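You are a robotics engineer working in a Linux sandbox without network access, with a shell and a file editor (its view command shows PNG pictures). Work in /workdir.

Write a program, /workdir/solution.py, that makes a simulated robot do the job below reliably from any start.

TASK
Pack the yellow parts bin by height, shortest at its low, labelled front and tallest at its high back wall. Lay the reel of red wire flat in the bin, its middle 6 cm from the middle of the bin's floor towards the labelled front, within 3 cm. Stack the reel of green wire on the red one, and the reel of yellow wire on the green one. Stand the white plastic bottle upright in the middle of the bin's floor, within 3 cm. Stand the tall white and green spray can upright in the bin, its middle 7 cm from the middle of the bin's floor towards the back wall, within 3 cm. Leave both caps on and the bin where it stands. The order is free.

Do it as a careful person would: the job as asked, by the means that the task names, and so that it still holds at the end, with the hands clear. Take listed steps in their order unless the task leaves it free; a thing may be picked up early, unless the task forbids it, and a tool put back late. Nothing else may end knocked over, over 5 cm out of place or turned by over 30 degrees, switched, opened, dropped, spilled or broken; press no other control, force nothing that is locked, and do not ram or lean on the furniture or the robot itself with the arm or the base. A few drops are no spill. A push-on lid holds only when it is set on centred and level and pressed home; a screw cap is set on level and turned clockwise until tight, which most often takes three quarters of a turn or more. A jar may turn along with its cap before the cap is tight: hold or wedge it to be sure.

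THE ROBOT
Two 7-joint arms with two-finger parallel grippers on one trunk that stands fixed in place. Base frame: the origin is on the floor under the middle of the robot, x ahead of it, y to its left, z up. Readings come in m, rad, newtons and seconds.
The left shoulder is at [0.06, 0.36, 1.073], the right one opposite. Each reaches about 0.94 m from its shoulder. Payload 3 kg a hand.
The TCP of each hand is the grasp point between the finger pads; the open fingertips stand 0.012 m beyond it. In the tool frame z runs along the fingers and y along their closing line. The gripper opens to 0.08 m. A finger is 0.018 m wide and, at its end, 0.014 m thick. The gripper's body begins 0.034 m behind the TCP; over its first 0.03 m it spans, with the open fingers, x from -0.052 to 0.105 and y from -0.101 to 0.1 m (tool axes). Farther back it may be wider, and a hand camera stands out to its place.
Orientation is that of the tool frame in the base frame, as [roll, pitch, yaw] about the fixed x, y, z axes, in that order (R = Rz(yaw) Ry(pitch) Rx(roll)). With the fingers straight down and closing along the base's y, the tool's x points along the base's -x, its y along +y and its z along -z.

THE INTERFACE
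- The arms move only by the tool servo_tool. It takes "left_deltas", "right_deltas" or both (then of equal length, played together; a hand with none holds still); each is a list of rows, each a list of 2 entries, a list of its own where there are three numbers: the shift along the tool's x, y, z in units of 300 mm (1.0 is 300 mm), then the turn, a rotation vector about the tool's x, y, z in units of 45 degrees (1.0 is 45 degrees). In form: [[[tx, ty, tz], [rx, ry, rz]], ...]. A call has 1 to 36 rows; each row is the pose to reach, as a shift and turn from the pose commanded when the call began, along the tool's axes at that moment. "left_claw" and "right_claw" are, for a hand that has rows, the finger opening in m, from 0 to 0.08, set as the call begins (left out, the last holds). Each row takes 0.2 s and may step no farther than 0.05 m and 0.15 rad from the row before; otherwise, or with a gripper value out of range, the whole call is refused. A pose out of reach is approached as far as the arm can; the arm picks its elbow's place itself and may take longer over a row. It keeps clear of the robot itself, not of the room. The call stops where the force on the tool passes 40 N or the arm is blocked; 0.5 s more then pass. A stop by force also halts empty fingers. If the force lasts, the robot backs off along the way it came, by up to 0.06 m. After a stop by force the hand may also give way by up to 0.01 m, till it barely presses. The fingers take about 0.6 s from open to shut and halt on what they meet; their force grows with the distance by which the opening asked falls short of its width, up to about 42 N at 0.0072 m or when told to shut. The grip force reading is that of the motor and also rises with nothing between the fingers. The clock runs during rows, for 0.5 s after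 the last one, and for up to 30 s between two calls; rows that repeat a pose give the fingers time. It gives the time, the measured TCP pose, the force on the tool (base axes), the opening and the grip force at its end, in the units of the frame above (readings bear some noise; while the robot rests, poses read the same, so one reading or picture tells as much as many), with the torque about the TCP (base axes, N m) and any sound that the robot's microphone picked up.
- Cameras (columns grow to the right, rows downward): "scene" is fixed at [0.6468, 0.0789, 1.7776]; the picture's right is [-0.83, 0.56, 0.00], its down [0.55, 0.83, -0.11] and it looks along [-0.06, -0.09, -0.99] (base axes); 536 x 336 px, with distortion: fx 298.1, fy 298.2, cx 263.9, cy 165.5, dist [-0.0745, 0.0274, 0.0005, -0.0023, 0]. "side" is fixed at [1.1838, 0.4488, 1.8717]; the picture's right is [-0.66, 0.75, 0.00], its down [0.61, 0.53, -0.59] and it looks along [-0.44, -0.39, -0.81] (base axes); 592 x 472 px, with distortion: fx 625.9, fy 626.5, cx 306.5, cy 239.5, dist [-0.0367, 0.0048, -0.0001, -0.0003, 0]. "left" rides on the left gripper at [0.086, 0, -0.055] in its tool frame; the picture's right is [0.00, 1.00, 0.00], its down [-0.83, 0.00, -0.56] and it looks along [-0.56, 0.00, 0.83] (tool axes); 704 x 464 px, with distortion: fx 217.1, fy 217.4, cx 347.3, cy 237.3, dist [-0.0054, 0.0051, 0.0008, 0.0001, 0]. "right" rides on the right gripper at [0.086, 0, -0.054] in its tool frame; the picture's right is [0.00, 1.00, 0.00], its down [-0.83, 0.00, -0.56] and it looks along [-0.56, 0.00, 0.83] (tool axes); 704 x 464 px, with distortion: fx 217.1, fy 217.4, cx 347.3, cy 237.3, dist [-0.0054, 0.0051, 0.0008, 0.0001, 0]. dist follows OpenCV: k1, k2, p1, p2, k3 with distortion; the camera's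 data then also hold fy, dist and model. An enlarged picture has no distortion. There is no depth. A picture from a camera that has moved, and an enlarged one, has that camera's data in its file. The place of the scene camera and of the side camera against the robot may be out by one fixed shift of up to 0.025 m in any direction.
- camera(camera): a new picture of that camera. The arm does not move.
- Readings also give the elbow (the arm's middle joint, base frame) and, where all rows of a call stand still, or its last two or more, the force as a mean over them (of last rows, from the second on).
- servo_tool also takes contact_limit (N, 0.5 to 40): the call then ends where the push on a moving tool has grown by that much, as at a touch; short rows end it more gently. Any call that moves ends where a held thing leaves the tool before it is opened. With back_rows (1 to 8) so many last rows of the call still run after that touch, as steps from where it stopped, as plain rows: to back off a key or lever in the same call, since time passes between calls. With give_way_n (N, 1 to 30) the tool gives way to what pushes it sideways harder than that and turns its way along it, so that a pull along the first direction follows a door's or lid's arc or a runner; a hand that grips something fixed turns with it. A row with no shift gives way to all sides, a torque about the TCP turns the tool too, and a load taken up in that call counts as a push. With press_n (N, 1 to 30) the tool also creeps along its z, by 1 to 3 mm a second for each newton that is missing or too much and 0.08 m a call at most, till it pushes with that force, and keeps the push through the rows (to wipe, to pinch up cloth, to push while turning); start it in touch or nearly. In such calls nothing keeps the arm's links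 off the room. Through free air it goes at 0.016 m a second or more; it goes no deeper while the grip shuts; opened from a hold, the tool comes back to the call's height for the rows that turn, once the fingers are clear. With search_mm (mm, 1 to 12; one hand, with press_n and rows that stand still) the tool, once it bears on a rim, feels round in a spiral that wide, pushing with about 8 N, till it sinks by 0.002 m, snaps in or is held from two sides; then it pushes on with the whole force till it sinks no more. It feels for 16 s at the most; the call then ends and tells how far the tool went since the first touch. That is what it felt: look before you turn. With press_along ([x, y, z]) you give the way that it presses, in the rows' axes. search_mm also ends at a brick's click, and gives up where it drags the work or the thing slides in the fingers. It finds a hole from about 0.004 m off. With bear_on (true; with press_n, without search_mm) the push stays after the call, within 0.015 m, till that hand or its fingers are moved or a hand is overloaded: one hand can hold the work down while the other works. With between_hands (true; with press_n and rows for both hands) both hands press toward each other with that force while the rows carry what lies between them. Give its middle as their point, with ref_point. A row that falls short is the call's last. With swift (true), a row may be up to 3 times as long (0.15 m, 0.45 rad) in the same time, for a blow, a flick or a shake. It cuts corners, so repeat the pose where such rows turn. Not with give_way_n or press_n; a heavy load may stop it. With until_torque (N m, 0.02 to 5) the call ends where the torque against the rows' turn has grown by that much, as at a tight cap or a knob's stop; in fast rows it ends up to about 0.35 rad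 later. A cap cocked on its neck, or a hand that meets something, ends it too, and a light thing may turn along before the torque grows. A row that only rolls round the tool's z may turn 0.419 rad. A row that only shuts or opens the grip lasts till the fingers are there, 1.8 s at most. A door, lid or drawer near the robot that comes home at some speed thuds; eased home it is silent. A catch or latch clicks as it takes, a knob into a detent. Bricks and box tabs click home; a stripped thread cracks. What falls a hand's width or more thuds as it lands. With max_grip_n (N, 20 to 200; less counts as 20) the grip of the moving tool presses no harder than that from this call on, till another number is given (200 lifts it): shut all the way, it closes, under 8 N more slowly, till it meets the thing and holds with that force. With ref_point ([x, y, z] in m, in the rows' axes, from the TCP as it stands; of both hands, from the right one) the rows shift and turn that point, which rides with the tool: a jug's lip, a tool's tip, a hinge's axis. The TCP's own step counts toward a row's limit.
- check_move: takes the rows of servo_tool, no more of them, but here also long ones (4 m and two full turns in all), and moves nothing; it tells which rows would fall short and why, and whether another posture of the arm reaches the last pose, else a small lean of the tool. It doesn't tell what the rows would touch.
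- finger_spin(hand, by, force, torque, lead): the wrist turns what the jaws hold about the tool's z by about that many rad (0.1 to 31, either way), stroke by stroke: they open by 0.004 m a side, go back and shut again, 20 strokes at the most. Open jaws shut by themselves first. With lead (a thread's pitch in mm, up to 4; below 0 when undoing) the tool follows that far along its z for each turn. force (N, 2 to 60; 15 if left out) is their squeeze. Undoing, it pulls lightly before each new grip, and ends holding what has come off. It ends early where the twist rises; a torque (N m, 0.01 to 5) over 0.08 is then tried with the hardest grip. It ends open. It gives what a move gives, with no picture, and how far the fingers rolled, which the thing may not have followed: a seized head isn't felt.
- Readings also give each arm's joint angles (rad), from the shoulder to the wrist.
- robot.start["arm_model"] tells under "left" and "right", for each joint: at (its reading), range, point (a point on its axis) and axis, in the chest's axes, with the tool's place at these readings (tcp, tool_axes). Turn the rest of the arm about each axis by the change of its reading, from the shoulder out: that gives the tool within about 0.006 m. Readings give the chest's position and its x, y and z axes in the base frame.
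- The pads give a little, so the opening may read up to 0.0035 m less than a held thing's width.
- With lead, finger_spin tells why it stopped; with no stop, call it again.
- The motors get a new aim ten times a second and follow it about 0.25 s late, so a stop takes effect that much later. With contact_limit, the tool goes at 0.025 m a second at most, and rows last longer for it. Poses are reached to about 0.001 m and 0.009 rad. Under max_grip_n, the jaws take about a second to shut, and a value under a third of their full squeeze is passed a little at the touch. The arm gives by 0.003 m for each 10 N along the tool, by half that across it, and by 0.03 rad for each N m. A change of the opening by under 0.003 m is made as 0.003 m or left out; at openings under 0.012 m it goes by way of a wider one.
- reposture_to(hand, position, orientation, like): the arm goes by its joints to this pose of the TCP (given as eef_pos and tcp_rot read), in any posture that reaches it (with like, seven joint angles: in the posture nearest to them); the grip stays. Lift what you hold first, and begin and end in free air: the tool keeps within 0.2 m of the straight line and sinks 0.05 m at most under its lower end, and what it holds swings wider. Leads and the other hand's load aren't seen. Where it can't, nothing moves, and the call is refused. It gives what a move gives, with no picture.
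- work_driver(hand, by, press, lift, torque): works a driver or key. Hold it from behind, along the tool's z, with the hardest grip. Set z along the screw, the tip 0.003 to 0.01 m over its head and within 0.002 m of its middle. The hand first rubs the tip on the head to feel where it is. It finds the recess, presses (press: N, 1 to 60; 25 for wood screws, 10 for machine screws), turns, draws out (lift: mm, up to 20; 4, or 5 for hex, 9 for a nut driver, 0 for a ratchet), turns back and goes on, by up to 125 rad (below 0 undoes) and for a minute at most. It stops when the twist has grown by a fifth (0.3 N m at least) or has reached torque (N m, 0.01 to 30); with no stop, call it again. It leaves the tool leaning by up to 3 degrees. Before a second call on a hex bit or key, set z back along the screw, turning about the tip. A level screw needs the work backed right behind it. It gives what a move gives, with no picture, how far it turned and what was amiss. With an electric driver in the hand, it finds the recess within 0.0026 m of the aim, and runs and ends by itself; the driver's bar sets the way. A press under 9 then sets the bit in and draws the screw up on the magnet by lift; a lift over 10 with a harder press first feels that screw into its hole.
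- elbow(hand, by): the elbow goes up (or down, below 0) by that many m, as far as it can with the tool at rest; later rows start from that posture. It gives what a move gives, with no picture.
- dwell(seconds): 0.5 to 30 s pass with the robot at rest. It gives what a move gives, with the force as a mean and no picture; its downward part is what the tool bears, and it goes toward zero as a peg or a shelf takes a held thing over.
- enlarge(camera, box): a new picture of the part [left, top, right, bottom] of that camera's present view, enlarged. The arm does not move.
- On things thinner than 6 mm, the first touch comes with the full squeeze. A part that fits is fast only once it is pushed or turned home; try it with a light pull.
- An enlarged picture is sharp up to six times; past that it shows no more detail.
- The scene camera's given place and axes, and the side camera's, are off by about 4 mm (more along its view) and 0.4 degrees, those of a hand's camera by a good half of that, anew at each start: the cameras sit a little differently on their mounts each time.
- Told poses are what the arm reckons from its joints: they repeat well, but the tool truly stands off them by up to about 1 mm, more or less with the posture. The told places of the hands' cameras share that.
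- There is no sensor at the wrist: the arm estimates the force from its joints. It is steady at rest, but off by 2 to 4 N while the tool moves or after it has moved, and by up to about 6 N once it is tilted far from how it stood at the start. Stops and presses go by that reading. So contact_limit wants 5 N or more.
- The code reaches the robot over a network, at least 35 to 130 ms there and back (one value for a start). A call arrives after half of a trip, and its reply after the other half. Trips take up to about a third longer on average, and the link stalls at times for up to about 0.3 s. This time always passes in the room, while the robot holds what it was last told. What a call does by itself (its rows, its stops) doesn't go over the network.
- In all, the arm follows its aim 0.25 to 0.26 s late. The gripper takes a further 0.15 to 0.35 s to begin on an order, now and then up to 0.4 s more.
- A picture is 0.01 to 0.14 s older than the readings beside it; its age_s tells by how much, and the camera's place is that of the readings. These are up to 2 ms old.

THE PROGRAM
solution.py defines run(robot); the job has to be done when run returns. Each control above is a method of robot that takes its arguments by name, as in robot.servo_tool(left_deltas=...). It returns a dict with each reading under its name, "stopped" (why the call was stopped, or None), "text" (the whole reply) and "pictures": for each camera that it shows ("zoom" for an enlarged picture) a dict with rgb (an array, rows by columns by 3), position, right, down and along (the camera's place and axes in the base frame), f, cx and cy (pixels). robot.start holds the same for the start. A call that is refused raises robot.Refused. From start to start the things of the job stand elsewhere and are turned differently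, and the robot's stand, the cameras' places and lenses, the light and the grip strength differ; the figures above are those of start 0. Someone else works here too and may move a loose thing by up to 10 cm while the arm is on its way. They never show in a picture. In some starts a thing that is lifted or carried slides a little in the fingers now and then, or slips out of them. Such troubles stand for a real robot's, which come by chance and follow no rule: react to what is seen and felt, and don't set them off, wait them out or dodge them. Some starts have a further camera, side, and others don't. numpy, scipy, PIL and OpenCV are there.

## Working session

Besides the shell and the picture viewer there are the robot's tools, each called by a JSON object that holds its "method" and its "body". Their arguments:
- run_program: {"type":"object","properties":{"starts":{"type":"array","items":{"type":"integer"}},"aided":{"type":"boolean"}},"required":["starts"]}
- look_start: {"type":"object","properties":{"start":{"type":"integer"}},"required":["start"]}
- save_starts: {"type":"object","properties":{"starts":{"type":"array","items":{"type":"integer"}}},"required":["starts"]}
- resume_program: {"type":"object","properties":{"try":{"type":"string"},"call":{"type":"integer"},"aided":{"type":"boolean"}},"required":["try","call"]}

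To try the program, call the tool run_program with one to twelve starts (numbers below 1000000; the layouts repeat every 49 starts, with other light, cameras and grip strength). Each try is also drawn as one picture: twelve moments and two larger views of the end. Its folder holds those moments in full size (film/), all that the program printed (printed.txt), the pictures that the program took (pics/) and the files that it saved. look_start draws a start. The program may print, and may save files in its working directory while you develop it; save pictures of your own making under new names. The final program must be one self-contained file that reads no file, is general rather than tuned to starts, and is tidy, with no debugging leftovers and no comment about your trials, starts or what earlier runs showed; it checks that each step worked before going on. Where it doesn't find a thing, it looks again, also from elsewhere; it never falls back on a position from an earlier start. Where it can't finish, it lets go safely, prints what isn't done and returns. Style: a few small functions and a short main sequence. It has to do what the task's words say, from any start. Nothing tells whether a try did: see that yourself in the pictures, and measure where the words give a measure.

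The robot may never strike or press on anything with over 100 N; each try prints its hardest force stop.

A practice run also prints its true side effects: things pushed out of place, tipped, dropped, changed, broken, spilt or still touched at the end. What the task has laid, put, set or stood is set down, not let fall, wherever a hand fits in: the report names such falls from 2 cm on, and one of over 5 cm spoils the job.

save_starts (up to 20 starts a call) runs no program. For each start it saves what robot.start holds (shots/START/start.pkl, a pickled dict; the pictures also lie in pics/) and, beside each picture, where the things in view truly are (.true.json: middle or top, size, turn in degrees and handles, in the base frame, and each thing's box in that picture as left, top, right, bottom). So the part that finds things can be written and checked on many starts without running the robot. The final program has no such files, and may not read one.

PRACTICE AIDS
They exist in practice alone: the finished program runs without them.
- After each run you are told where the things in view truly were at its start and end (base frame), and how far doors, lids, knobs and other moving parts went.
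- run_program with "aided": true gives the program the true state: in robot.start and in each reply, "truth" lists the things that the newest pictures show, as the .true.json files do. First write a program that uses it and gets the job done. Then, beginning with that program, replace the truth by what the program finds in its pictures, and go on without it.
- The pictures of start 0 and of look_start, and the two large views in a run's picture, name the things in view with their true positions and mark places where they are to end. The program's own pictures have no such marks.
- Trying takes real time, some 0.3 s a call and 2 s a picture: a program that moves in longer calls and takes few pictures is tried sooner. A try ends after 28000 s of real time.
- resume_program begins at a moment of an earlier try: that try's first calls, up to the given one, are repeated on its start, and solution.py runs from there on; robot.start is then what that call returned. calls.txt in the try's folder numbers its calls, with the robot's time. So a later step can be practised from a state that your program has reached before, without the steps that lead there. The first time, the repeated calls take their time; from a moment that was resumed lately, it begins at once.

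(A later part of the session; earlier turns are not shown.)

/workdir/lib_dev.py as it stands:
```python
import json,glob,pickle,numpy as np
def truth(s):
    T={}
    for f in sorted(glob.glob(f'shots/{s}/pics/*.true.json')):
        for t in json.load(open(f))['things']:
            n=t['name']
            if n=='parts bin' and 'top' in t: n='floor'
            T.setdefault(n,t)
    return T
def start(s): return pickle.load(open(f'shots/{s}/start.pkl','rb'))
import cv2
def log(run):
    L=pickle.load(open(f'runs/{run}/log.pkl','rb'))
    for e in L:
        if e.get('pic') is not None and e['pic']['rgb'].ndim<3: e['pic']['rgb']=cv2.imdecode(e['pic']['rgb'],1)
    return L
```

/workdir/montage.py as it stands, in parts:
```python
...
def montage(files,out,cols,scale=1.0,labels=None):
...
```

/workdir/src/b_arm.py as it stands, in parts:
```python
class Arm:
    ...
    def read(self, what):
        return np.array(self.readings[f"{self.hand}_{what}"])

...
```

View /workdir/dev/m0.png

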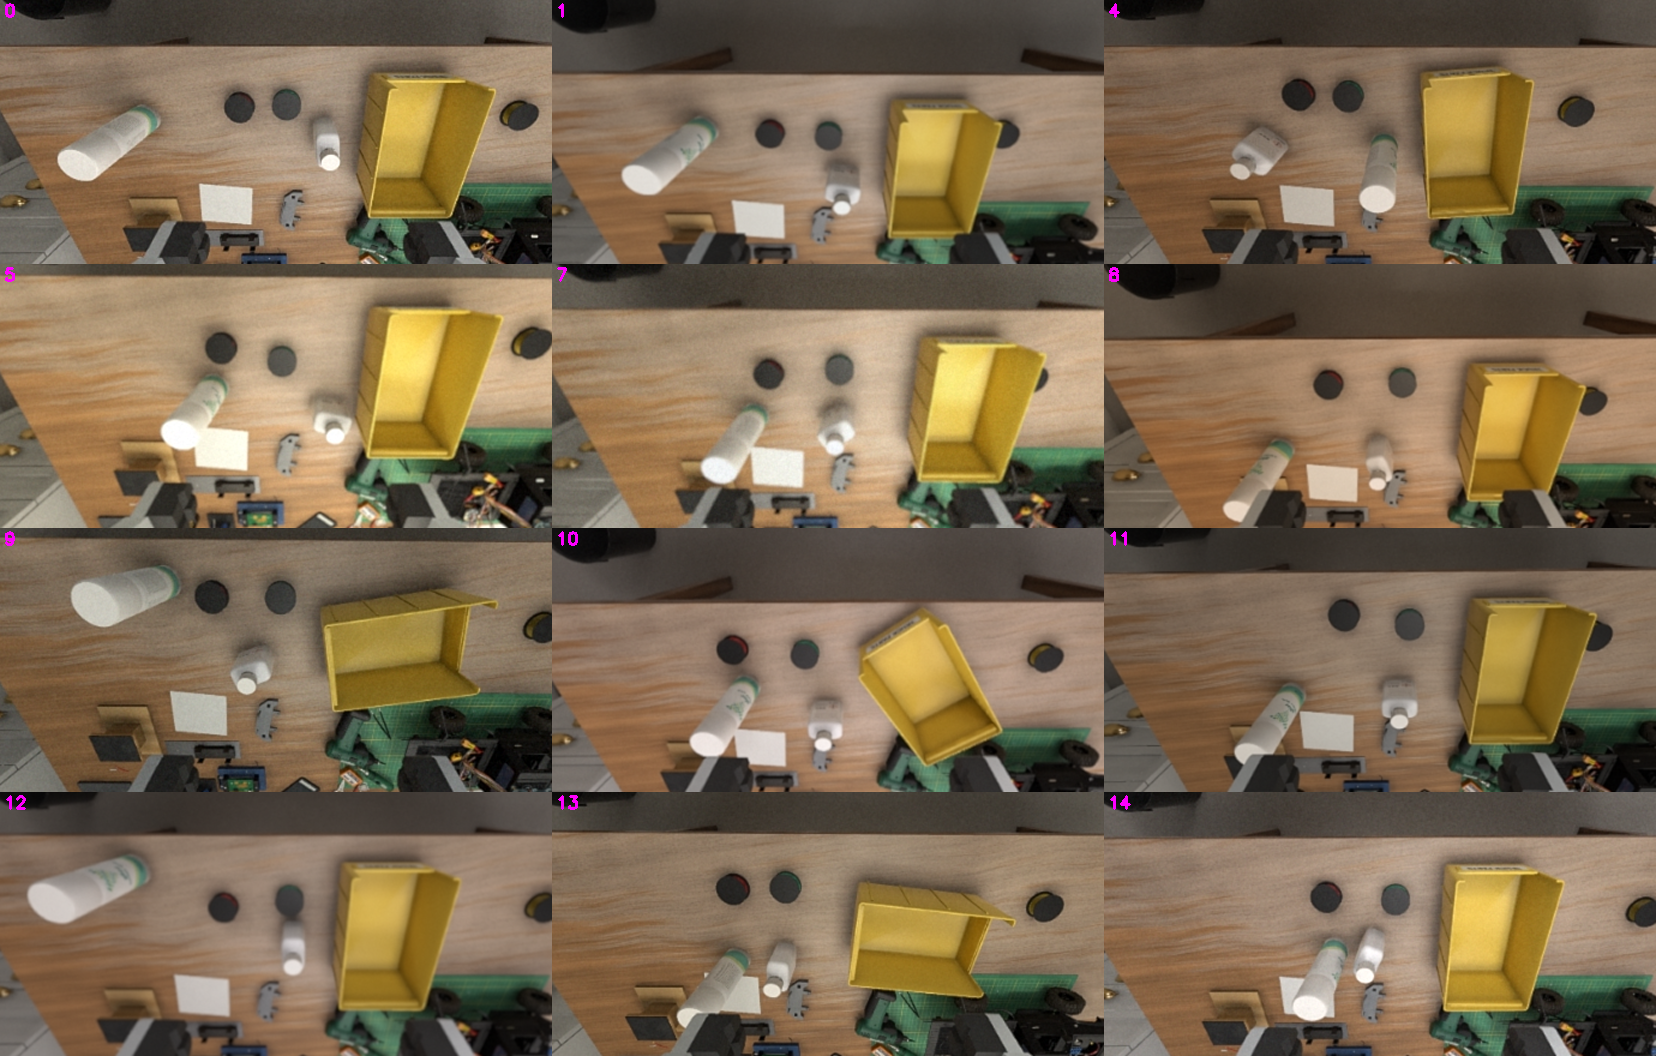

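```bash
mkdir -p /workdir/v2 && cd /workdir && cat > v2/a_shapes.py <<'E'
"""Pack the parts bin by height: three stacked reels at its front, the bottle in its middle, the can at its back.

A thing's pose is (x, y, z, tip about x, tip about y, spin), taken at its middle.
A tool pose is (x, y, z, yaw, pitch); at yaw 0 and pitch 0 the fingers point down and the camera is on the robot's side.
"""
import cv2
import numpy as np
from scipy.ndimage import map_coordinates
from scipy.spatial import ConvexHull
from scipy.spatial.transform import Rotation

BENCH = 0.76
FLOOR = BENCH + 0.004
REELS = ("red reel", "green reel", "yellow reel")
ORDER = (*REELS, "bottle", "can")


# ---------------------------------------------------------------- shapes

def wrap(angle, period=2 * np.pi):
    return (angle + period / 2) % period - period / 2


def unit(vectors):
    return vectors / (np.linalg.norm(vectors, axis=-1, keepdims=True) + 1e-9)


def turn(yaw, pitch=0.0):
    return Rotation.from_euler("ZY", np.stack(np.broadcast_arrays(yaw, pitch), -1)).as_matrix()


def tool_axes(poses):
    return turn(poses[..., 3], np.pi + poses[..., 4])


def thing_axes(poses):
    return Rotation.from_rotvec(poses[..., 3:] * (1, 1, 0)).as_matrix() @ turn(poses[..., 5])


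def box(x0, x1, y0, y1, z0, z1):
    return np.array([(x, y, z) for x in (x0, x1) for y in (y0, y1) for z in (z0, z1)])


def ring(radius, z, half=(0, 0), sides=24):
    """A level circle, or with half a rectangle that has corners of this radius."""
    angles = (np.arange(sides) + 0.5) * 2 * np.pi / sides
    round_ = np.stack([np.cos(angles), np.sin(angles)], 1)
    return np.hstack([radius * round_ + np.sign(round_) * half, np.full((sides, 1), z)])


def drum(radius, z0, z1, half=(0, 0), sides=24):
    return np.vstack([ring(radius, z, half, sides) for z in (z0, z1)])


def edges(corners, spacing):
    """Samples along a convex body's edges: place, step along the edge and the normals of the two faces."""
    hull, samples = ConvexHull(corners), []
    for face, (simplex, neighbours) in enumerate(zip(hull.simplices, hull.neighbors)):
        for opposite, other in enumerate(neighbours):
            normals = hull.equations[[face, other], :3]
            if face < other and normals[0] @ normals[1] < 0.9999:
                a, b = corners[np.delete(simplex, opposite)]
                n = int(np.linalg.norm(b - a) / spacing) + 1
                samples += [(a + (b - a) * (i + 0.5) / n, (b - a) / n, *normals) for i in range(n)]
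    return np.array(samples)


class Shape:
    """A thing's convex parts, the tone in which it stands out, and rings (radius, z, tone) of telling colour."""

    def __init__(self, parts, tone, marks=(), spacing=0.012):
        self.parts, self.tone, self.marks = parts, tone, marks
        self.corners = np.vstack(parts)
        self.height = np.ptp(self.corners[:, 2])
        self.edges = np.vstack([edges(part, spacing) for part in parts]).transpose(1, 0, 2)


def bin_wall(u0, u1, v0, v1, top):
    corners = box(u0, u1, v0, v1, 0, top)
    corners[:, :2] -= np.sign(corners[:, :2]) * 0.004 * (1 - corners[:, 2:] / 0.125)
    return corners - (0, 0, 0.0625)


SHAPES = {name: Shape([drum(0.027, -0.012, 0.012)], "dark", [(0.023, 0, name.split()[0])]) for name in REELS}
SHAPES["can"] = Shape([drum(0.0263, -0.0925, 0.0925)], "white", [(0.026, -0.078, "green"), (0.026, 0.06, "plain")])
SHAPES["bottle"] = Shape([np.vstack([drum(0.008, -0.0595, 0.02, (0.013, 0.026), 12), ring(0.012, 0.034)]),
                          drum(0.0155, 0.0405, 0.0595)], "white", [(0.015, 0.05, "plain"), (0.02, 0, "plain")])
SHAPES["bin"] = Shape([bin_wall(-0.1175, 0.1175, 0.072, 0.075, 0.125), bin_wall(-0.1175, 0.1175, -0.075, -0.072, 0.125),
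                       bin_wall(0.1145, 0.1175, -0.075, 0.075, 0.125), bin_wall(-0.1175, -0.1145, -0.075, 0.075, 0.065)],
                      "yellow", spacing=0.02)
FINGER = np.vstack([box(-0.009, 0.009, 0, 0.014, 0.012, -0.006), box(-0.011, 0.011, 0.012, 0.026, -0.024, -0.034)])


def placed(points, pose):
    return points @ thing_axes(pose).T + pose[:3]
E
cat > v2/b_vision.py <<'E'


# ---------------------------------------------------------------- vision

class View:
    """A hand camera's picture as maps of tones, blank where the hand or its load hides the room."""

    def __init__(self, picture, hidden):
        self.place = np.array(picture["position"])
        self.lens = np.array([[picture["f"], 0, picture["cx"]], [0, picture.get("fy", picture["f"]), picture["cy"]], [0, 0, 1]])
        self.matrix = self.lens @ np.array([picture[axis] for axis in ("right", "down", "along")])
        rgb = cv2.undistort(picture["rgb"], self.lens, np.array(picture.get("dist", np.zeros(5)), float))
        rgb = cv2.GaussianBlur(rgb.astype(np.float32), (0, 0), 0.7) + 15
        hand = np.median(rgb[-30:-5, 250:450], (0, 1))
        red, green, blue = np.log(rgb / hand).transpose(2, 0, 1)
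        blank = np.zeros(red.shape, np.uint8)
        for corners in hidden:
            cv2.fillConvexPoly(blank, cv2.convexHull(self.pixels(corners).astype(np.int32)), 1)
        blank = np.where(cv2.dilate(blank, np.ones((9, 9))), np.nan, 0).astype(np.float32)
        tones = {"dark": -0.8 * (red + green), "white": 5 * blue - 3.3 * red, "yellow": 1.5 * (np.minimum(red, green) - blue),
                 "red": 2 * (red - green), "green": 3 * (green - red), "plain": 1 - 4 * np.abs(red - blue)}
        self.tones = {name: tone + blank for name, tone in tones.items()}

    def pixels(self, points):
        rays = (points - self.place) @ self.matrix.T
        return rays[..., :2] / np.maximum(rays[..., 2:], 0.01)

    def sample(self, tone, points):
        return map_coordinates(self.tones[tone], self.pixels(points).T[::-1], order=1, cval=np.nan)


def evidence(shape, poses, view, width):
    """For each pose: the outline's share that shows contrast, its share in view, and how well the colours agree."""
    axes, n = thing_axes(poses), len(poses)
    eyes = np.einsum("nij,ni->nj", axes, view.place - poses[:, :3])
    points, steps, first, second = shape.edges
    facing = [eyes @ normals.T > (points * normals).sum(1) for normals in (first, second)]
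    i, k = np.nonzero(facing[0] != facing[1])
    across = np.cross(steps[k], unit(points[k] - eyes[i])) * np.where(facing[0][i, k], 1, -1)[:, None]
    across *= np.sign((across * (first + second)[k]).sum(1, keepdims=True))
    weight = np.linalg.norm(across, axis=1)
    weight /= np.bincount(i, weight, n)[i]
    spots = np.einsum("nij,nj->ni", axes[i], points[k]) + poses[i, :3]
    reach = np.linalg.norm(spots - view.place, axis=1, keepdims=True) * width / view.lens[0, 0]
    out = np.einsum("nij,nj->ni", axes[i], unit(across)) * reach
    contrast = view.sample(shape.tone, spots - out) - view.sample(shape.tone, spots + out)
    seen = np.isfinite(contrast)
    outline = np.bincount(i, weight * np.tanh(np.nan_to_num(contrast).clip(-0.2)), n)
    colours = []
    for radius, z, tone in shape.marks:
        rim = ring(radius, z, sides=12)
        j, m = np.nonzero((unit(eyes[:, None] - rim) * unit(rim * (1, 1, 0))).sum(2) > 0.4)
        shade = view.sample(tone, np.einsum("nij,nj->ni", axes[j], rim[m]) + poses[j, :3])
        colours.append([np.bincount(j, value, n) for value in (np.nan_to_num(shade).clip(0, 1), np.isfinite(shade))])
    return outline, np.bincount(i, weight * seen, n), np.reshape(colours, (-1, 2, n))


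def rate(name, poses, views, width=1.5, colour=0.0):
    """How well the pictures bear out these poses of a thing."""
    outline, seen, marks = (sum(values) for values in zip(*(evidence(SHAPES[name], poses, view, width) for view in views)))
    agreement = (marks[:, 0] / (marks[:, 1] + 1)).sum(0) / max(len(marks), 1)
    return outline / (0.8 * seen + 0.2 * len(views)) + colour * agreement


def refine(name, pose, spread, views, rounds=10, count=120):
    """The best pose near this one; spread tells how far each of its numbers may be off."""
    random = np.random.default_rng(0)
    poses = pose + spread * random.standard_normal((count, 6))
    for width in np.geomspace(4, 1.5, rounds):
        best = poses[np.argsort(-rate(name, poses, views, width))[:count // 8]]
        offsets, pose = best - 0.7 * best.mean(0) - 0.3 * pose, best.mean(0)
        poses = pose + 1.2 * random.standard_normal((count, len(best))) @ offsets / np.sqrt(len(best))
    return pose
E
cat > vdev.py <<'E'
import importlib,sys,types,time
from lib_dev import *; from montage import montage
from scipy.spatial.transform import Rotation
def load(*parts):
    m=types.ModuleType('S'); exec(compile(''.join(open(f'v2/{p}.py').read() for p in parts),'S','exec'),m.__dict__); return m
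S=load('a_shapes','b_vision')
def hidden(e,held=None):
    h=e['cam']; r=e['readings']; p=np.array(r[h+'_eef_pos']); R=Rotation.from_euler('xyz',r[h+'_tcp_rot']).as_matrix()
    f=np.vstack([S.FINGER,S.box(-.012,.014,.004,.034,-.03,-.036)])+(0,r[h+'_finger_gap']/2,0)
    return [x@R.T+p for x in (f,f*(1,-1,1),S.box(-.02,.021,-.103,.103,-.034,-.08))]
def view(e): 
    v=S.View(e['pic'],hidden(e)); v.rgb=e['pic']['rgb']; return v
def tpose(e,n):
    w=e['world'][n]; return np.array([w[0],w[1],w[2]+(0.0625 if n=='bin' else 0),0,0,w[3]])
def draw(v,items,scale=3,boxed=None):
    im=cv2.resize(v.rgb[:,:,::-1],None,fx=scale,fy=scale,interpolation=cv2.INTER_CUBIC)
    im[cv2.resize(np.isnan(v.tones['dark']).astype(np.uint8),None,fx=scale,fy=scale)>0]//=2
    allp=[]
    for n,p,c in items:
        for part in S.SHAPES[n].parts:
            px=(v.pixels(S.placed(part,p))+.5)*scale-.5; allp.append(px)
            cv2.polylines(im,[cv2.convexHull((px*16).clip(-1e6,1e6).astype(np.int32))],True,c,1,cv2.LINE_AA,4)
    if boxed:
        a=np.vstack(allp); c=((a.min(0)+a.max(0))/2).clip(0,im.shape[1::-1]); r=int(min(np.ptp(a,axis=0).max()*.6+10,700))
        im=cv2.resize(cv2.getRectSubPix(im,(2*r,2*r),tuple(map(float,c))),(boxed,boxed),interpolation=cv2.INTER_AREA)
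    return im
E
cat > t4.py <<'E'
from vdev import *
L=log('006_start7'); ims=[]
for i,n in [(5,'bottle'),(12,'bottle'),(0,'bottle'),(26,'bottle'),(28,'bottle'),(4,'can'),(5,'can'),(34,'can'),(0,'bin'),(10,'bin'),(1,'bin'),(6,'red reel')]:
    e=L[i]; v=view(e); ims.append(draw(v,[(n,tpose(e,n),(255,0,255))],3,400))
montage(ims,'dev/m0.png',4)
E
python3 t4.py
```

```text
(no output)
```

View /workdir/dev/m0.png

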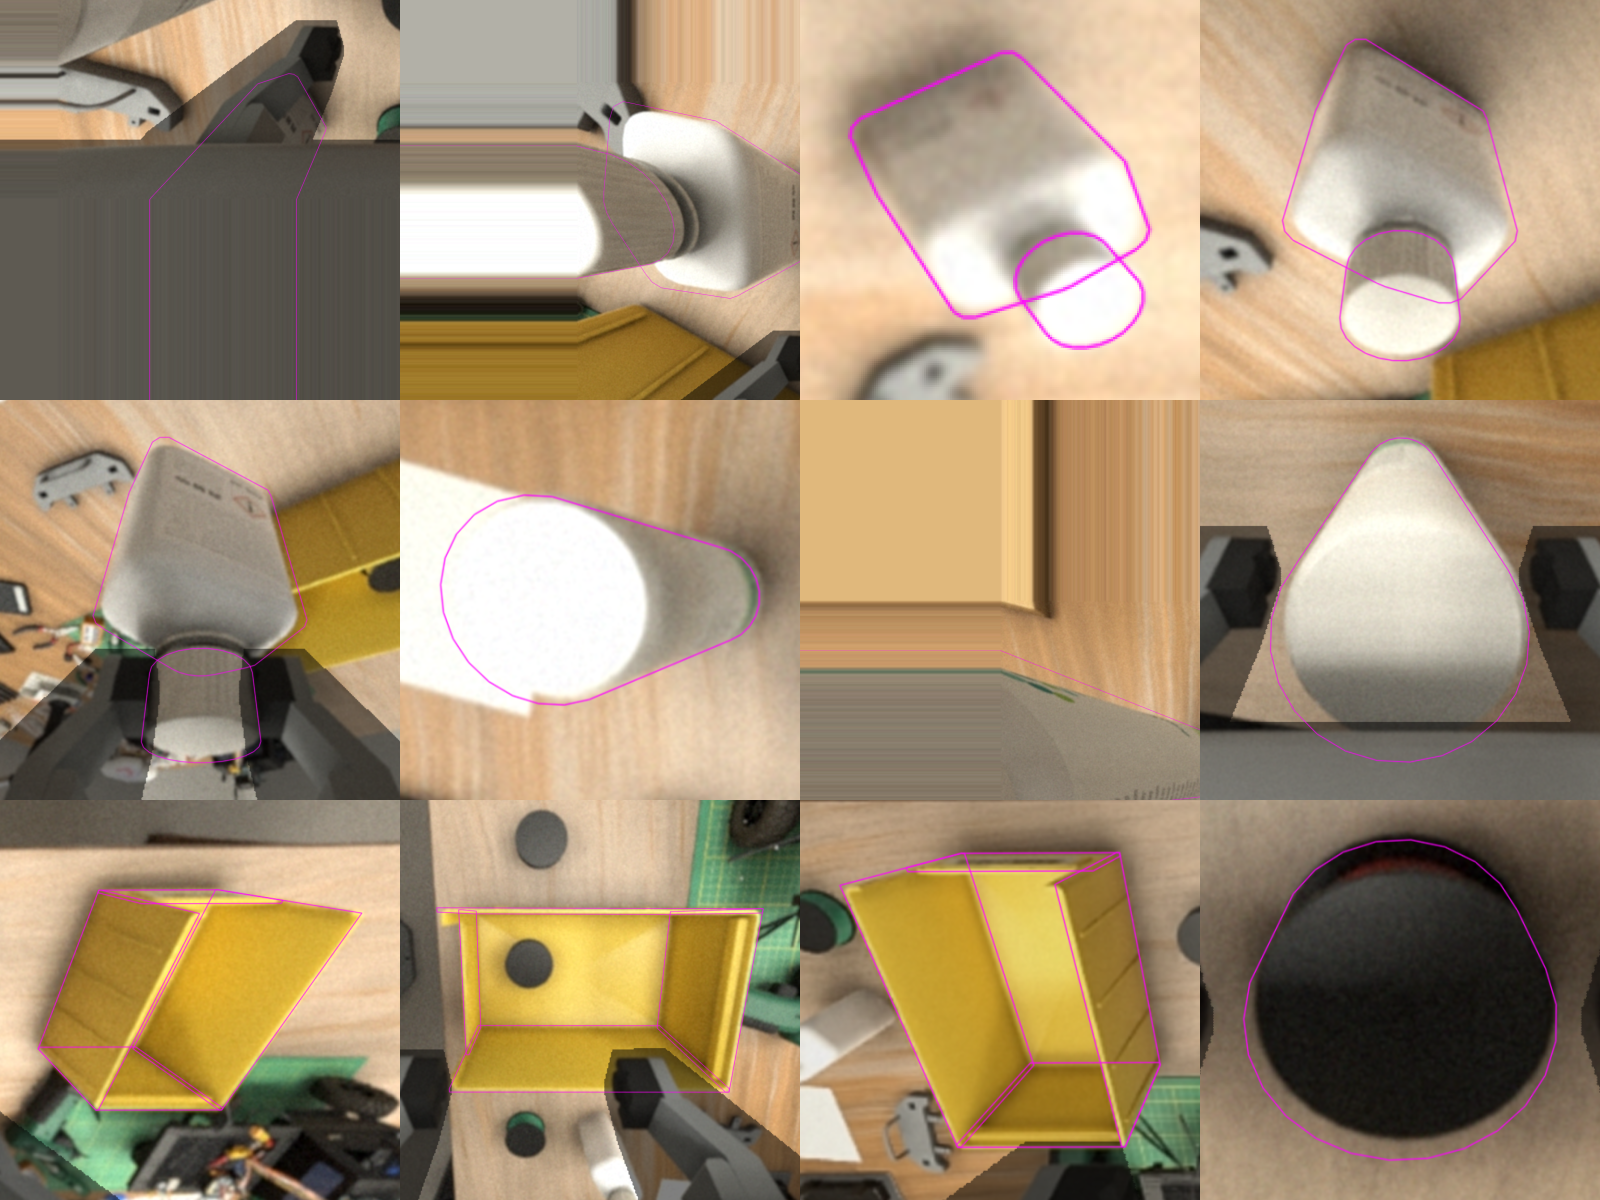

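```bash
cd /workdir && sed -i 's/drum(0.008, -0.0595, 0.02, (0.013, 0.026), 12), ring(0.012, 0.034)/drum(0.011, -0.058, 0.018, (0.01, 0.023), 16), ring(0.012, 0.033)/' v2/a_shapes.py && cat > t5.py <<'E'
from vdev import *
np.set_printoptions(precision=1,suppress=True,linewidth=200)
rng=np.random.default_rng(1); E={}
for s in (0,1,4,5,7,8,9,10,11,12,13,14):
    L=log(f'006_start{s}'); V=[view(e) for e in L[:4]]
    def fit(n,e,views,key,spread=None):
        tp=tpose(e,n); sp=np.array([.005,.005,0,0,0,{'bottle':.2,'bin':.04}.get(n,0)]) if spread is None else np.array(spread)
        t=time.time(); p=S.refine(n,tp+sp*rng.standard_normal(6)*.8,sp,views); t=time.time()-t
        E.setdefault((key,n.split()[-1]),[]).append([*((p-tp)[:3]*1000),*np.degrees((p-tp)[3:]),100*S.rate(n,p[None],views)[0],t*10,s])
    for n in S.SHAPES: fit(n,L[3],V,'survey')
    for e in L[4:]:
        if e['name'] and e['world'][e['name']][4]<.1:
            if e['tag'] in('hover','near','at','done'): fit(e['name'],e,[view(e)],e['tag'])
            if e['tag'] in('lifted',): fit(e['name'],e,[view(e)],e['tag'],[.003,.003,.003,.04,.04,.1*(e['name']=='bottle')])
            if e['tag'] in('over','done') and e['name']=='red reel': fit('bin',e,[view(e)],e['tag'])
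for k,v in E.items():
    v=np.array(v); print(k,len(v),'mean',v[:,:6].mean(0),'sd',v[:,:6].std(0),'max',abs(v[:,:6]).max(0),'rate',np.percentile(v[:,6],[0,10,50]).round(),'t',v[:,7].mean().round(1))
E
python3 t5.py
```

```text
('survey', 'reel') 36 mean [-3.2 -1.6  0.   0.   0.   0. ] sd [1.8 2.2 0.  0.  0.  0. ] max [7. 6. 0. 0. 0. 0.] rate [38. 44. 69.] t 0.8
('survey', 'can') 12 mean [ 1.4 -1.2  0.   0.   0.  -0. ] sd [2.2 2.2 0.  0.  0.  0. ] max [5.4 4.9 0.  0.  0.  0. ] rate [45. 54. 62.] t 1.4
('survey', 'bottle') 12 mean [ 3.6 -1.6  0.   0.   0.  -1.4] sd [2.1 2.5 0.  0.  0.  5.1] max [7.3 4.3 0.  0.  0.  9.8] rate [32. 33. 43.] t 1.7
('survey', 'bin') 12 mean [ 0.8 -1.1  0.   0.   0.   0.1] sd [2.4 2.9 0.  0.  0.  0.4] max [4.9 7.4 0.  0.  0.  0.9] rate [25. 26. 30.] t 2.8
('hover', 'reel') 43 mean [ 0.2 -0.2  0.   0.   0.   0. ] sd [2.2 2.3 0.  0.  0.  0. ] max [6.  6.1 0.  0.  0.  0. ] rate [55. 60. 73.] t 0.2
('near', 'reel') 42 mean [0.5 0.2 0.  0.  0.  0. ] sd [1.8 2.  0.  0.  0.  0. ] max [4.1 5.7 0.  0.  0.  0. ] rate [36. 68. 77.] t 0.2
('at', 'reel') 41 mean [ 0.6 -0.   0.   0.   0.   0. ] sd [1.9 2.4 0.  0.  0.  0. ] max [7.3 8.6 0.  0.  0.  0. ] rate [29. 38. 65.] t 0.2
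('lifted', 'reel') 40 mean [ 0.6  0.  -1.3 -0.  -0.1  0. ] sd [1.8 1.8 3.3 3.5 2.6 0. ] max [ 4.2  4.7 10.2  8.7  5.5  0. ] rate [52. 73. 85.] t 0.2
('over', 'bin') 11 mean [ 0.4 -0.2  0.   0.   0.   0. ] sd [1.6 3.  0.  0.  0.  0.3] max [3.2 5.4 0.  0.  0.  0.6] rate [24. 27. 29.] t 0.7
('done', 'reel') 29 mean [0.6 0.6 0.  0.  0.  0. ] sd [2.3 3.2 0.  0.  0.  0. ] max [6.3 6.3 0.  0.  0.  0. ] rate [53. 58. 78.] t 0.2
('done', 'bin') 10 mean [ 0.3 -1.  -0.   0.   0.  -0.1] sd [1.9 2.3 0.  0.  0.  0.4] max [3.3 4.7 0.  0.  0.  0.7] rate [29. 31. 36.] t 0.7
('hover', 'bottle') 9 mean [ 0.9 -0.   0.   0.   0.  -3.7] sd [2.5 2.6 0.  0.  0.  7.4] max [ 5.9  5.1  0.   0.   0.  13.9] rate [39. 40. 46.] t 0.4
('near', 'bottle') 9 mean [-0.3 -0.2  0.   0.   0.   0.4] sd [1.8 1.4 0.  0.  0.  1.7] max [3.5 2.4 0.  0.  0.  3. ] rate [39. 39. 48.] t 0.4
('at', 'bottle') 9 mean [ 0.   0.3 -0.   0.   0.   0.6] sd [1.9 1.4 0.  0.  0.  2.3] max [3.5 3.1 0.  0.  0.  5.2] rate [31. 36. 42.] t 0.5
('lifted', 'bottle') 9 mean [-0.6 -0.2 -0.3  0.1 -0.1  0.1] sd [1.8 1.7 2.1 0.8 0.4 3.4] max [3.5 3.5 4.2 1.5 1.  8.2] rate [44. 46. 51.] t 0.4
('done', 'bottle') 9 mean [ 3.4  1.4  0.   0.   0.  -3.8] sd [ 3.6  3.   0.   0.   0.  12.6] max [ 6.9  5.6  0.   0.   0.  22.6] rate [62. 63. 69.] t 0.4
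('hover', 'can') 8 mean [-0.1 -0.5  0.   0.   0.   0. ] sd [3.2 1.  0.  0.  0.  0. ] max [6.1 2.3 0.  0.  0.  0. ] rate [56. 65. 86.] t 0.4
('near', 'can') 8 mean [ 0.2 -0.4  0.   0.   0.   0. ] sd [3.2 0.8 0.  0.  0.  0. ] max [5.  1.4 0.  0.  0.  0. ] rate [53. 60. 79.] t 0.4
('at', 'can') 8 mean [-0.3 -0.7  0.   0.   0.   0. ] sd [3. 1. 0. 0. 0. 0.] max [4.9 2.  0.  0.  0.  0. ] rate [28. 33. 61.] t 0.3
('lifted', 'can') 8 mean [-0.7 -0.6  1.5 -0.2 -0.4  0. ] sd [3.8 0.9 4.7 0.6 0.9 0. ] max [7.3 1.8 7.6 1.6 2.4 0. ] rate [53. 53. 66.] t 0.4
('done', 'can') 7 mean [ 0.5 -0.3  0.   0.   0.   0. ] sd [1.9 1.6 0.  0.  0.  0. ] max [2.6 2.7 0.  0.  0.  0. ] rate [66. 75. 91.] t 0.3
```

```bash
cd /workdir && cat > t6.py <<'E'
from vdev import *
import copy
np.set_printoptions(precision=1,suppress=True,linewidth=200)
def shifted(v,R,d):
    w=copy.copy(v); w.place=v.place+R@d[:3]; w.matrix=v.matrix@Rotation.from_rotvec(R@d[3:]).as_matrix().T; return w
out={}
for s in (0,1,4,5,7,8,9,10,11,12,13,14):
    L=log(f'006_start{s}')
    for h in S.__dict__.get('HANDS',('right','left')):
        items=[]
        for e in L:
            if e['cam']!=h or e['tag'] not in('survey','hover','near','done'): continue
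            v=view(e); R=Rotation.from_euler('xyz',e['readings'][h+'_tcp_rot']).as_matrix()
            ns=[n for n in S.SHAPES if e['world'][n][4]<.05 and S.rate(n,tpose(e,n)[None],[v],4)[0]>.2 and (n=='bin' or e['world'][n][2]-S.SHAPES[n].height/2<.762)]
            items+= [(n,tpose(e,n),v,R) for n in ns]
        if len(items)<6: continue
        rng=np.random.default_rng(0); d=np.zeros(6); D=d+np.array([.003]*3+[.004]*3)*rng.standard_normal((200,6))
        for w in np.geomspace(3,1.5,14):
            sc=0
            for n,p,v,R in items:
                # move the thing instead of the camera
                Q=Rotation.from_rotvec(-D[:,3:]@R.T); c=Q.apply(p[:3]-v.place-D[:,:3]@R.T)+v.place
                P=np.hstack([c,(-D[:,3:]@R.T)+(0,0,p[5])]); sc=sc+S.rate(n,P,[v],w)
            b=D[np.argsort(-sc)[:25]]; o=b-.7*b.mean(0)-.3*d; d=b.mean(0); D=d+1.2*rng.standard_normal((200,25))@o/5
        out[s,h]=d; print(s,h,len(items),d[:3]*1000,np.degrees(d[3:]).round(2).tolist(),flush=True)
pickle.dump(out,open('dev/cal.pkl','wb'))
E
python3 t6.py
```

```text
0 right 39 [-0.  -4.  -2.5] [-0.13, -0.16, -0.02]
0 left 26 [ 1.9  0.1 -0.4] [-0.38, -0.33, 0.21]
1 right 51 [ 0.8 -1.1  1.6] [-0.03, 0.05, -0.22]
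1 left 21 [ 1.  -0.7 -0.2] [-0.3, -0.25, -0.09]
4 right 56 [-1.8  1.3  1. ] [-0.12, 0.16, 0.46]
4 left 17 [ 1.8  0.7 -2.2] [-0.42, -0.58, 0.0]
5 right 29 [ 0.3  2.8 -7.6] [0.03, -0.07, -0.33]
5 left 15 [-0.7  1.9 -0.1] [-0.46, 0.46, -0.37]
7 right 44 [-0.2 -0.6 -3.3] [0.04, 0.18, 0.08]
7 left 21 [-2.9 -1.4  0.9] [-0.13, 0.45, -0.02]
8 right 59 [ 0.6 -0.  -1.4] [0.02, 0.03, 0.15]
8 left 20 [-5.  -1.9  3.1] [-0.05, 0.45, -0.42]
9 right 30 [-0.8 -0.3  1. ] [0.09, -0.08, -0.16]
9 left 12 [-11.   -4.4   0.9] [-1.04, 0.75, -0.13]
10 right 58 [ 0.4 -1.1 -0.9] [-0.14, 0.06, 0.13]
10 left 20 [2.7 0.2 0.2] [0.12, -0.5, -0.29]
11 right 43 [-0.9  1.   1.2] [-0.31, -0.17, 0.2]
11 left 20 [-4.2 -0.1  2.2] [-0.05, 0.54, -0.24]
12 right 42 [-3.8 -0.5  3.2] [-0.11, -0.26, -0.02]
12 left 16 [ 5.1 -3.  -1.2] [0.02, -0.61, 0.44]
13 right 44 [-3.4  0.4  0.4] [-0.07, -0.38, -0.11]
13 left 20 [-1.1  1.  -2.3] [-0.14, 0.14, -0.33]
14 right 21 [ 0.4 -1.1  2.2] [-0.12, -0.01, 0.12]
14 left 11 [-6.3 -5.1 -0.8] [-0.56, 0.76, -0.11]
```

```bash
cd /workdir && cat > t7.py <<'E'
from vdev import *
C=pickle.load(open('dev/cal.pkl','rb')); ims=[]
for s,i in ((7,5),(8,5),(10,0),(5,5),(0,5),(12,5)):
    L=log(f'006_start{s}'); e=L[i]; v=view(e); h=e['cam']; r=e['readings']
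    p=np.array(r[h+'_eef_pos']); R=Rotation.from_euler('xyz',r[h+'_tcp_rot']).as_matrix(); d=C[s,h]
    v.place=v.place+R@d[:3]; v.matrix=v.matrix@Rotation.from_rotvec(R@d[3:]).as_matrix().T
    im=cv2.resize(v.rgb[:,:,::-1],None,fx=4,fy=4,interpolation=cv2.INTER_CUBIC); g=r[h+'_finger_gap']/2
    for sg in (1,-1):
        for q in S.box(-.009,.009,g,g+.014,.012,-.006)*(1,sg,1):
            cv2.circle(im,tuple(((v.pixels(q@R.T+p)+.5)*4).astype(int).tolist()),2,(255,0,255),-1)
    ims.append(im[1080:1680,600:2200]); print(g)
montage(ims,'dev/m0.png',2,0.6)
montage([ims[0][:400,250:600],ims[1][:400,250:600],ims[0][:400,950:1300],ims[1][:400,950:1300]],'dev/m1.png',4,1.3)
E
python3 t7.py
```

```text
0.03695
0.03695
0.04
0.03705
0.03695
0.037
```

View /workdir/dev/m0.png

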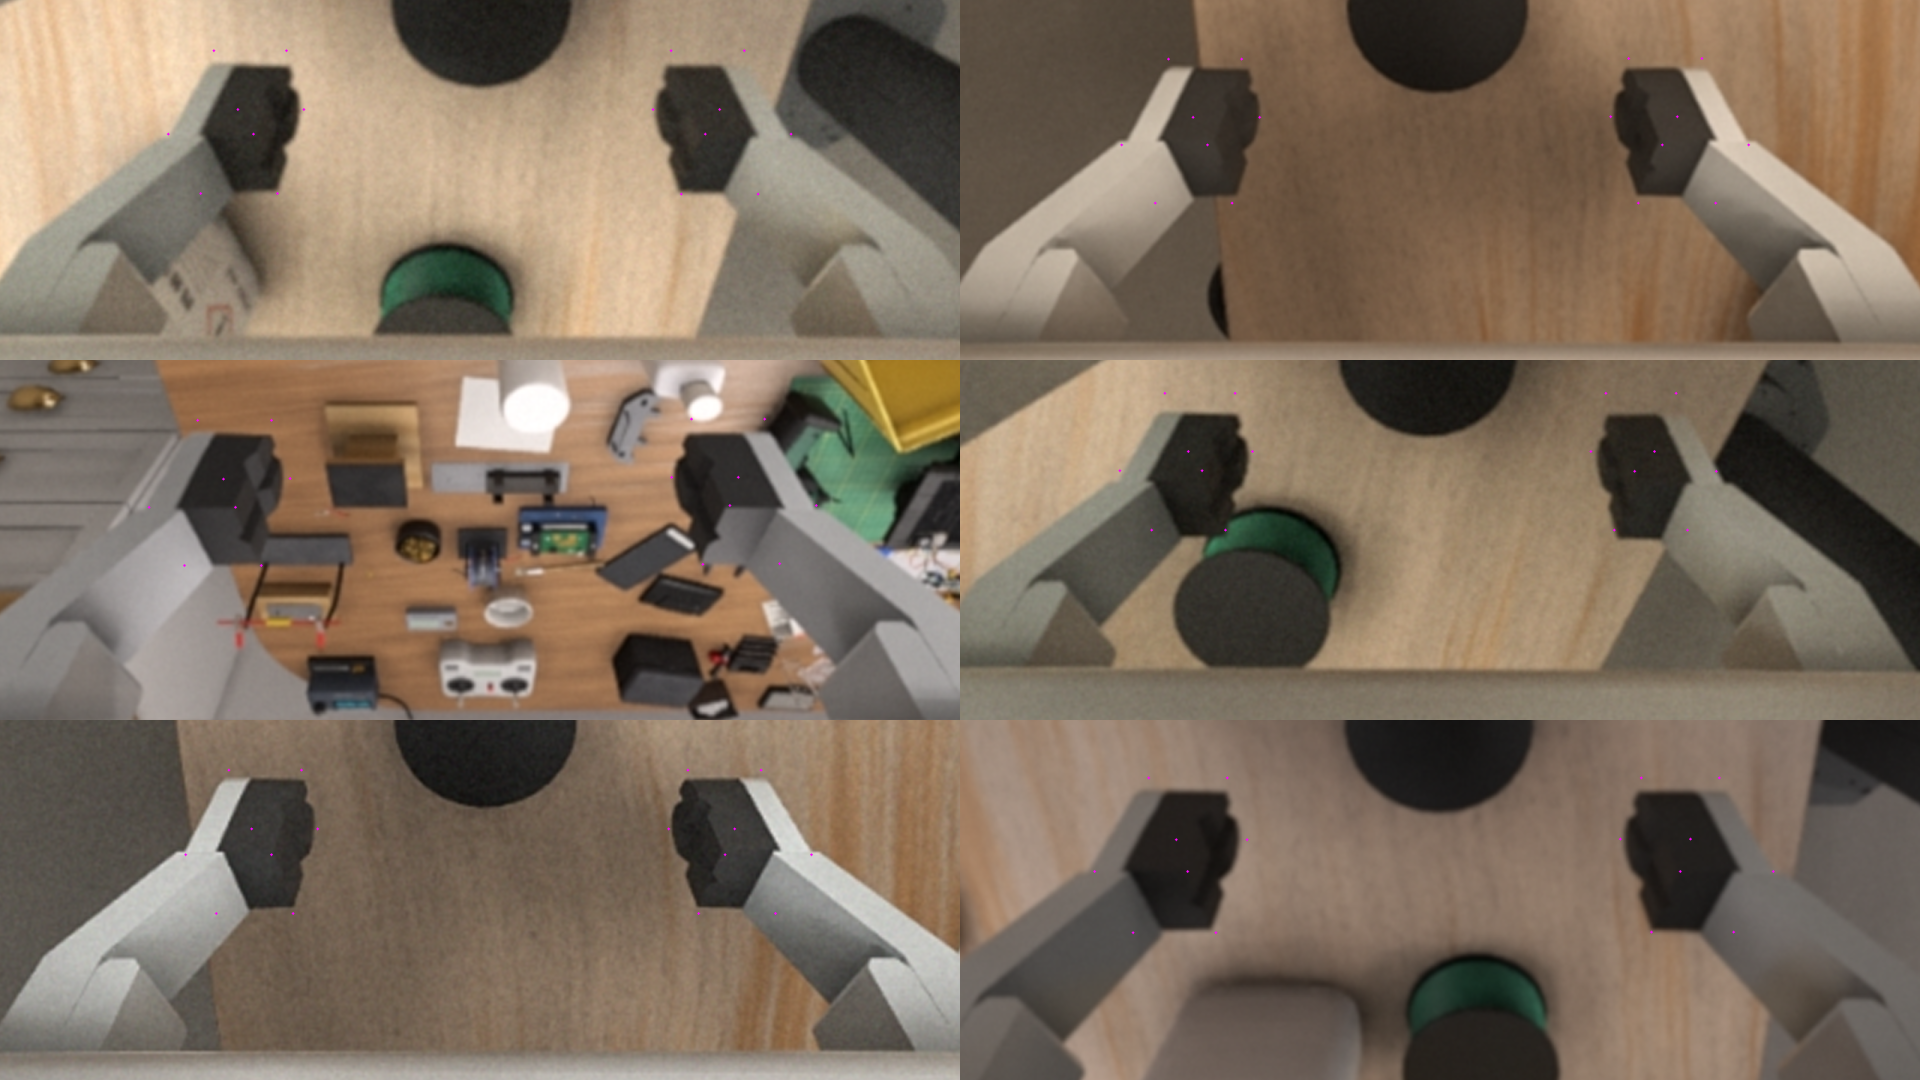

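```bash
cd /workdir && cat > t8.py <<'E'
from vdev import *
import json
from scipy.optimize import minimize
np.set_printoptions(precision=1,suppress=True,linewidth=200)
C=pickle.load(open('dev/cal.pkl','rb'))
def toolview(es,d=np.zeros(6)):
    e=es[0]; h=e['cam']; r=e['readings']; p=np.array(r[h+'_eef_pos']); R=Rotation.from_euler('xyz',r[h+'_tcp_rot']).as_matrix()
    pic=dict(e['pic']); pic['position']=(pic['position']-p)@R+d[:3]
    for a in('right','down','along'): pic[a]=Rotation.from_rotvec(d[3:]).apply(np.array(pic[a])@R)
    pic['rgb']=np.max([x['pic']['rgb'] for x in es],0)
    v=S.View(pic,[]); v.rgb=pic['rgb']; return v
def tips(q,g=.04):
    a=np.vstack([S.box(-q[0],q[1],g+q[2],g+q[3],q[4],q[4]),S.box(-q[5],q[6],g+q[7],g+q[8],q[9],q[9])]); a=np.unique(a,axis=0)
    return S.Shape([a,a*(1,-1,1)],'dark',spacing=.002)
D={}
for s in (0,1,4,5,7,8,9,10,11,12,13,14):
    L=log(f'006_start{s}')
    for h in('right','left'): D[s,h]=[e for e in L[:4] if e['cam']==h]
if __name__=='__main__':
    V=[toolview(D[s,h],C[s,h]) for s,h in D if h=='right']
    q=np.array([9,9,0,10,-7,8,8,0,8,9])/1000
    def f(q,w):
        S.SHAPES['tips']=tips(q/1000); return -S.rate('tips',np.zeros((1,6)),V,w)[0]+2e-4*((q-q0)**2).sum()
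    q=q0=q*1000
    for w in (3,2): q=minimize(f,q,args=(w,),method='Powell',options=dict(xtol=.05,maxfev=900)).x; print(q,f(q,w))
    pickle.dump(q,open('dev/q.pkl','wb')); S.SHAPES['tips']=tips(q/1000); ims=[]
    for k in D:
        v=toolview(D[k]); p=S.refine('tips',np.zeros(6),np.array([.003]*3+[0]*3),[v],14,200)
        print(k,-p[:3]*1000,C[k][:3]*1000,S.rate('tips',p[None],[v]).round(2).tolist())
        ims.append(draw(v,[('tips',p,(255,0,255))],3)[840:1080,600:1500])
    montage(ims[:8],'dev/m0.png',2,0.9)
E
python3 t8.py
```

```text
[ 8.3  9.2  0.   9.2 -4.9  5.9  6.8  0.  10.  10.7] -0.7734465296276207
[ 9.2  9.   0.4  9.2 -4.9  6.4  7.2 -0.1 10.  10.7] -0.7060285473307132
(0, 'right') [-0.5 -3.5 -3.4] [-0.  -4.  -2.5] [0.77]
(0, 'left') [-0.2  1.4 -1.2] [ 1.9  0.1 -0.4] [0.72]
(1, 'right') [ 0.9 -0.1  1.4] [ 0.8 -1.1  1.6] [0.77]
(1, 'left') [-0.4  1.5 -1.2] [ 1.  -0.7 -0.2] [0.73]
(4, 'right') [-2.8  0.7  2.2] [-1.8  1.3  1. ] [0.78]
(4, 'left') [-2.   1.7 -3.6] [ 1.8  0.7 -2.2] [0.75]
(5, 'right') [ 0.8  2.4 -4.9] [ 0.3  2.8 -7.6] [0.71]
(5, 'left') [3.3 2.4 1.6] [-0.7  1.9 -0.1] [0.73]
(7, 'right') [ 0.5 -0.5 -2.7] [-0.2 -0.6 -3.3] [0.73]
(7, 'left') [-1.2 -2.6  0.2] [-2.9 -1.4  0.9] [0.69]
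(8, 'right') [ 1.9 -0.7 -2.7] [ 0.6 -0.  -1.4] [0.78]
(8, 'left') [-0.7 -0.7  3.1] [-5.  -1.9  3.1] [0.73]
(9, 'right') [-1.5 -0.2  0.2] [-0.8 -0.3  1. ] [0.69]
(9, 'left') [-4.9  1.5  4.6] [-11.   -4.4   0.9] [0.74]
(10, 'right') [ 0.2 -0.6 -0.1] [ 0.4 -1.1 -0.9] [0.78]
(10, 'left') [-0.3  0.6 -2.1] [2.7 0.2 0.2] [0.75]
(11, 'right') [-0.9  0.9 -0.3] [-0.9  1.   1.2] [0.78]
(11, 'left') [-1.   1.5  3.4] [-4.2 -0.1  2.2] [0.73]
(12, 'right') [-4.9  0.4  3.4] [-3.8 -0.5  3.2] [0.76]
(12, 'left') [ 2.8 -4.1 -2. ] [ 5.1 -3.  -1.2] [0.75]
(13, 'right') [-4.8  0.6  0.9] [-3.4  0.4  0.4] [0.74]
(13, 'left') [-0.7 -0.6 -3.3] [-1.1  1.  -2.3] [0.78]
(14, 'right') [-0.2 -0.9  3. ] [ 0.4 -1.1  2.2] [0.76]
(14, 'left') [-0.5 -1.8  1.6] [-6.3 -5.1 -0.8] [0.8]
```

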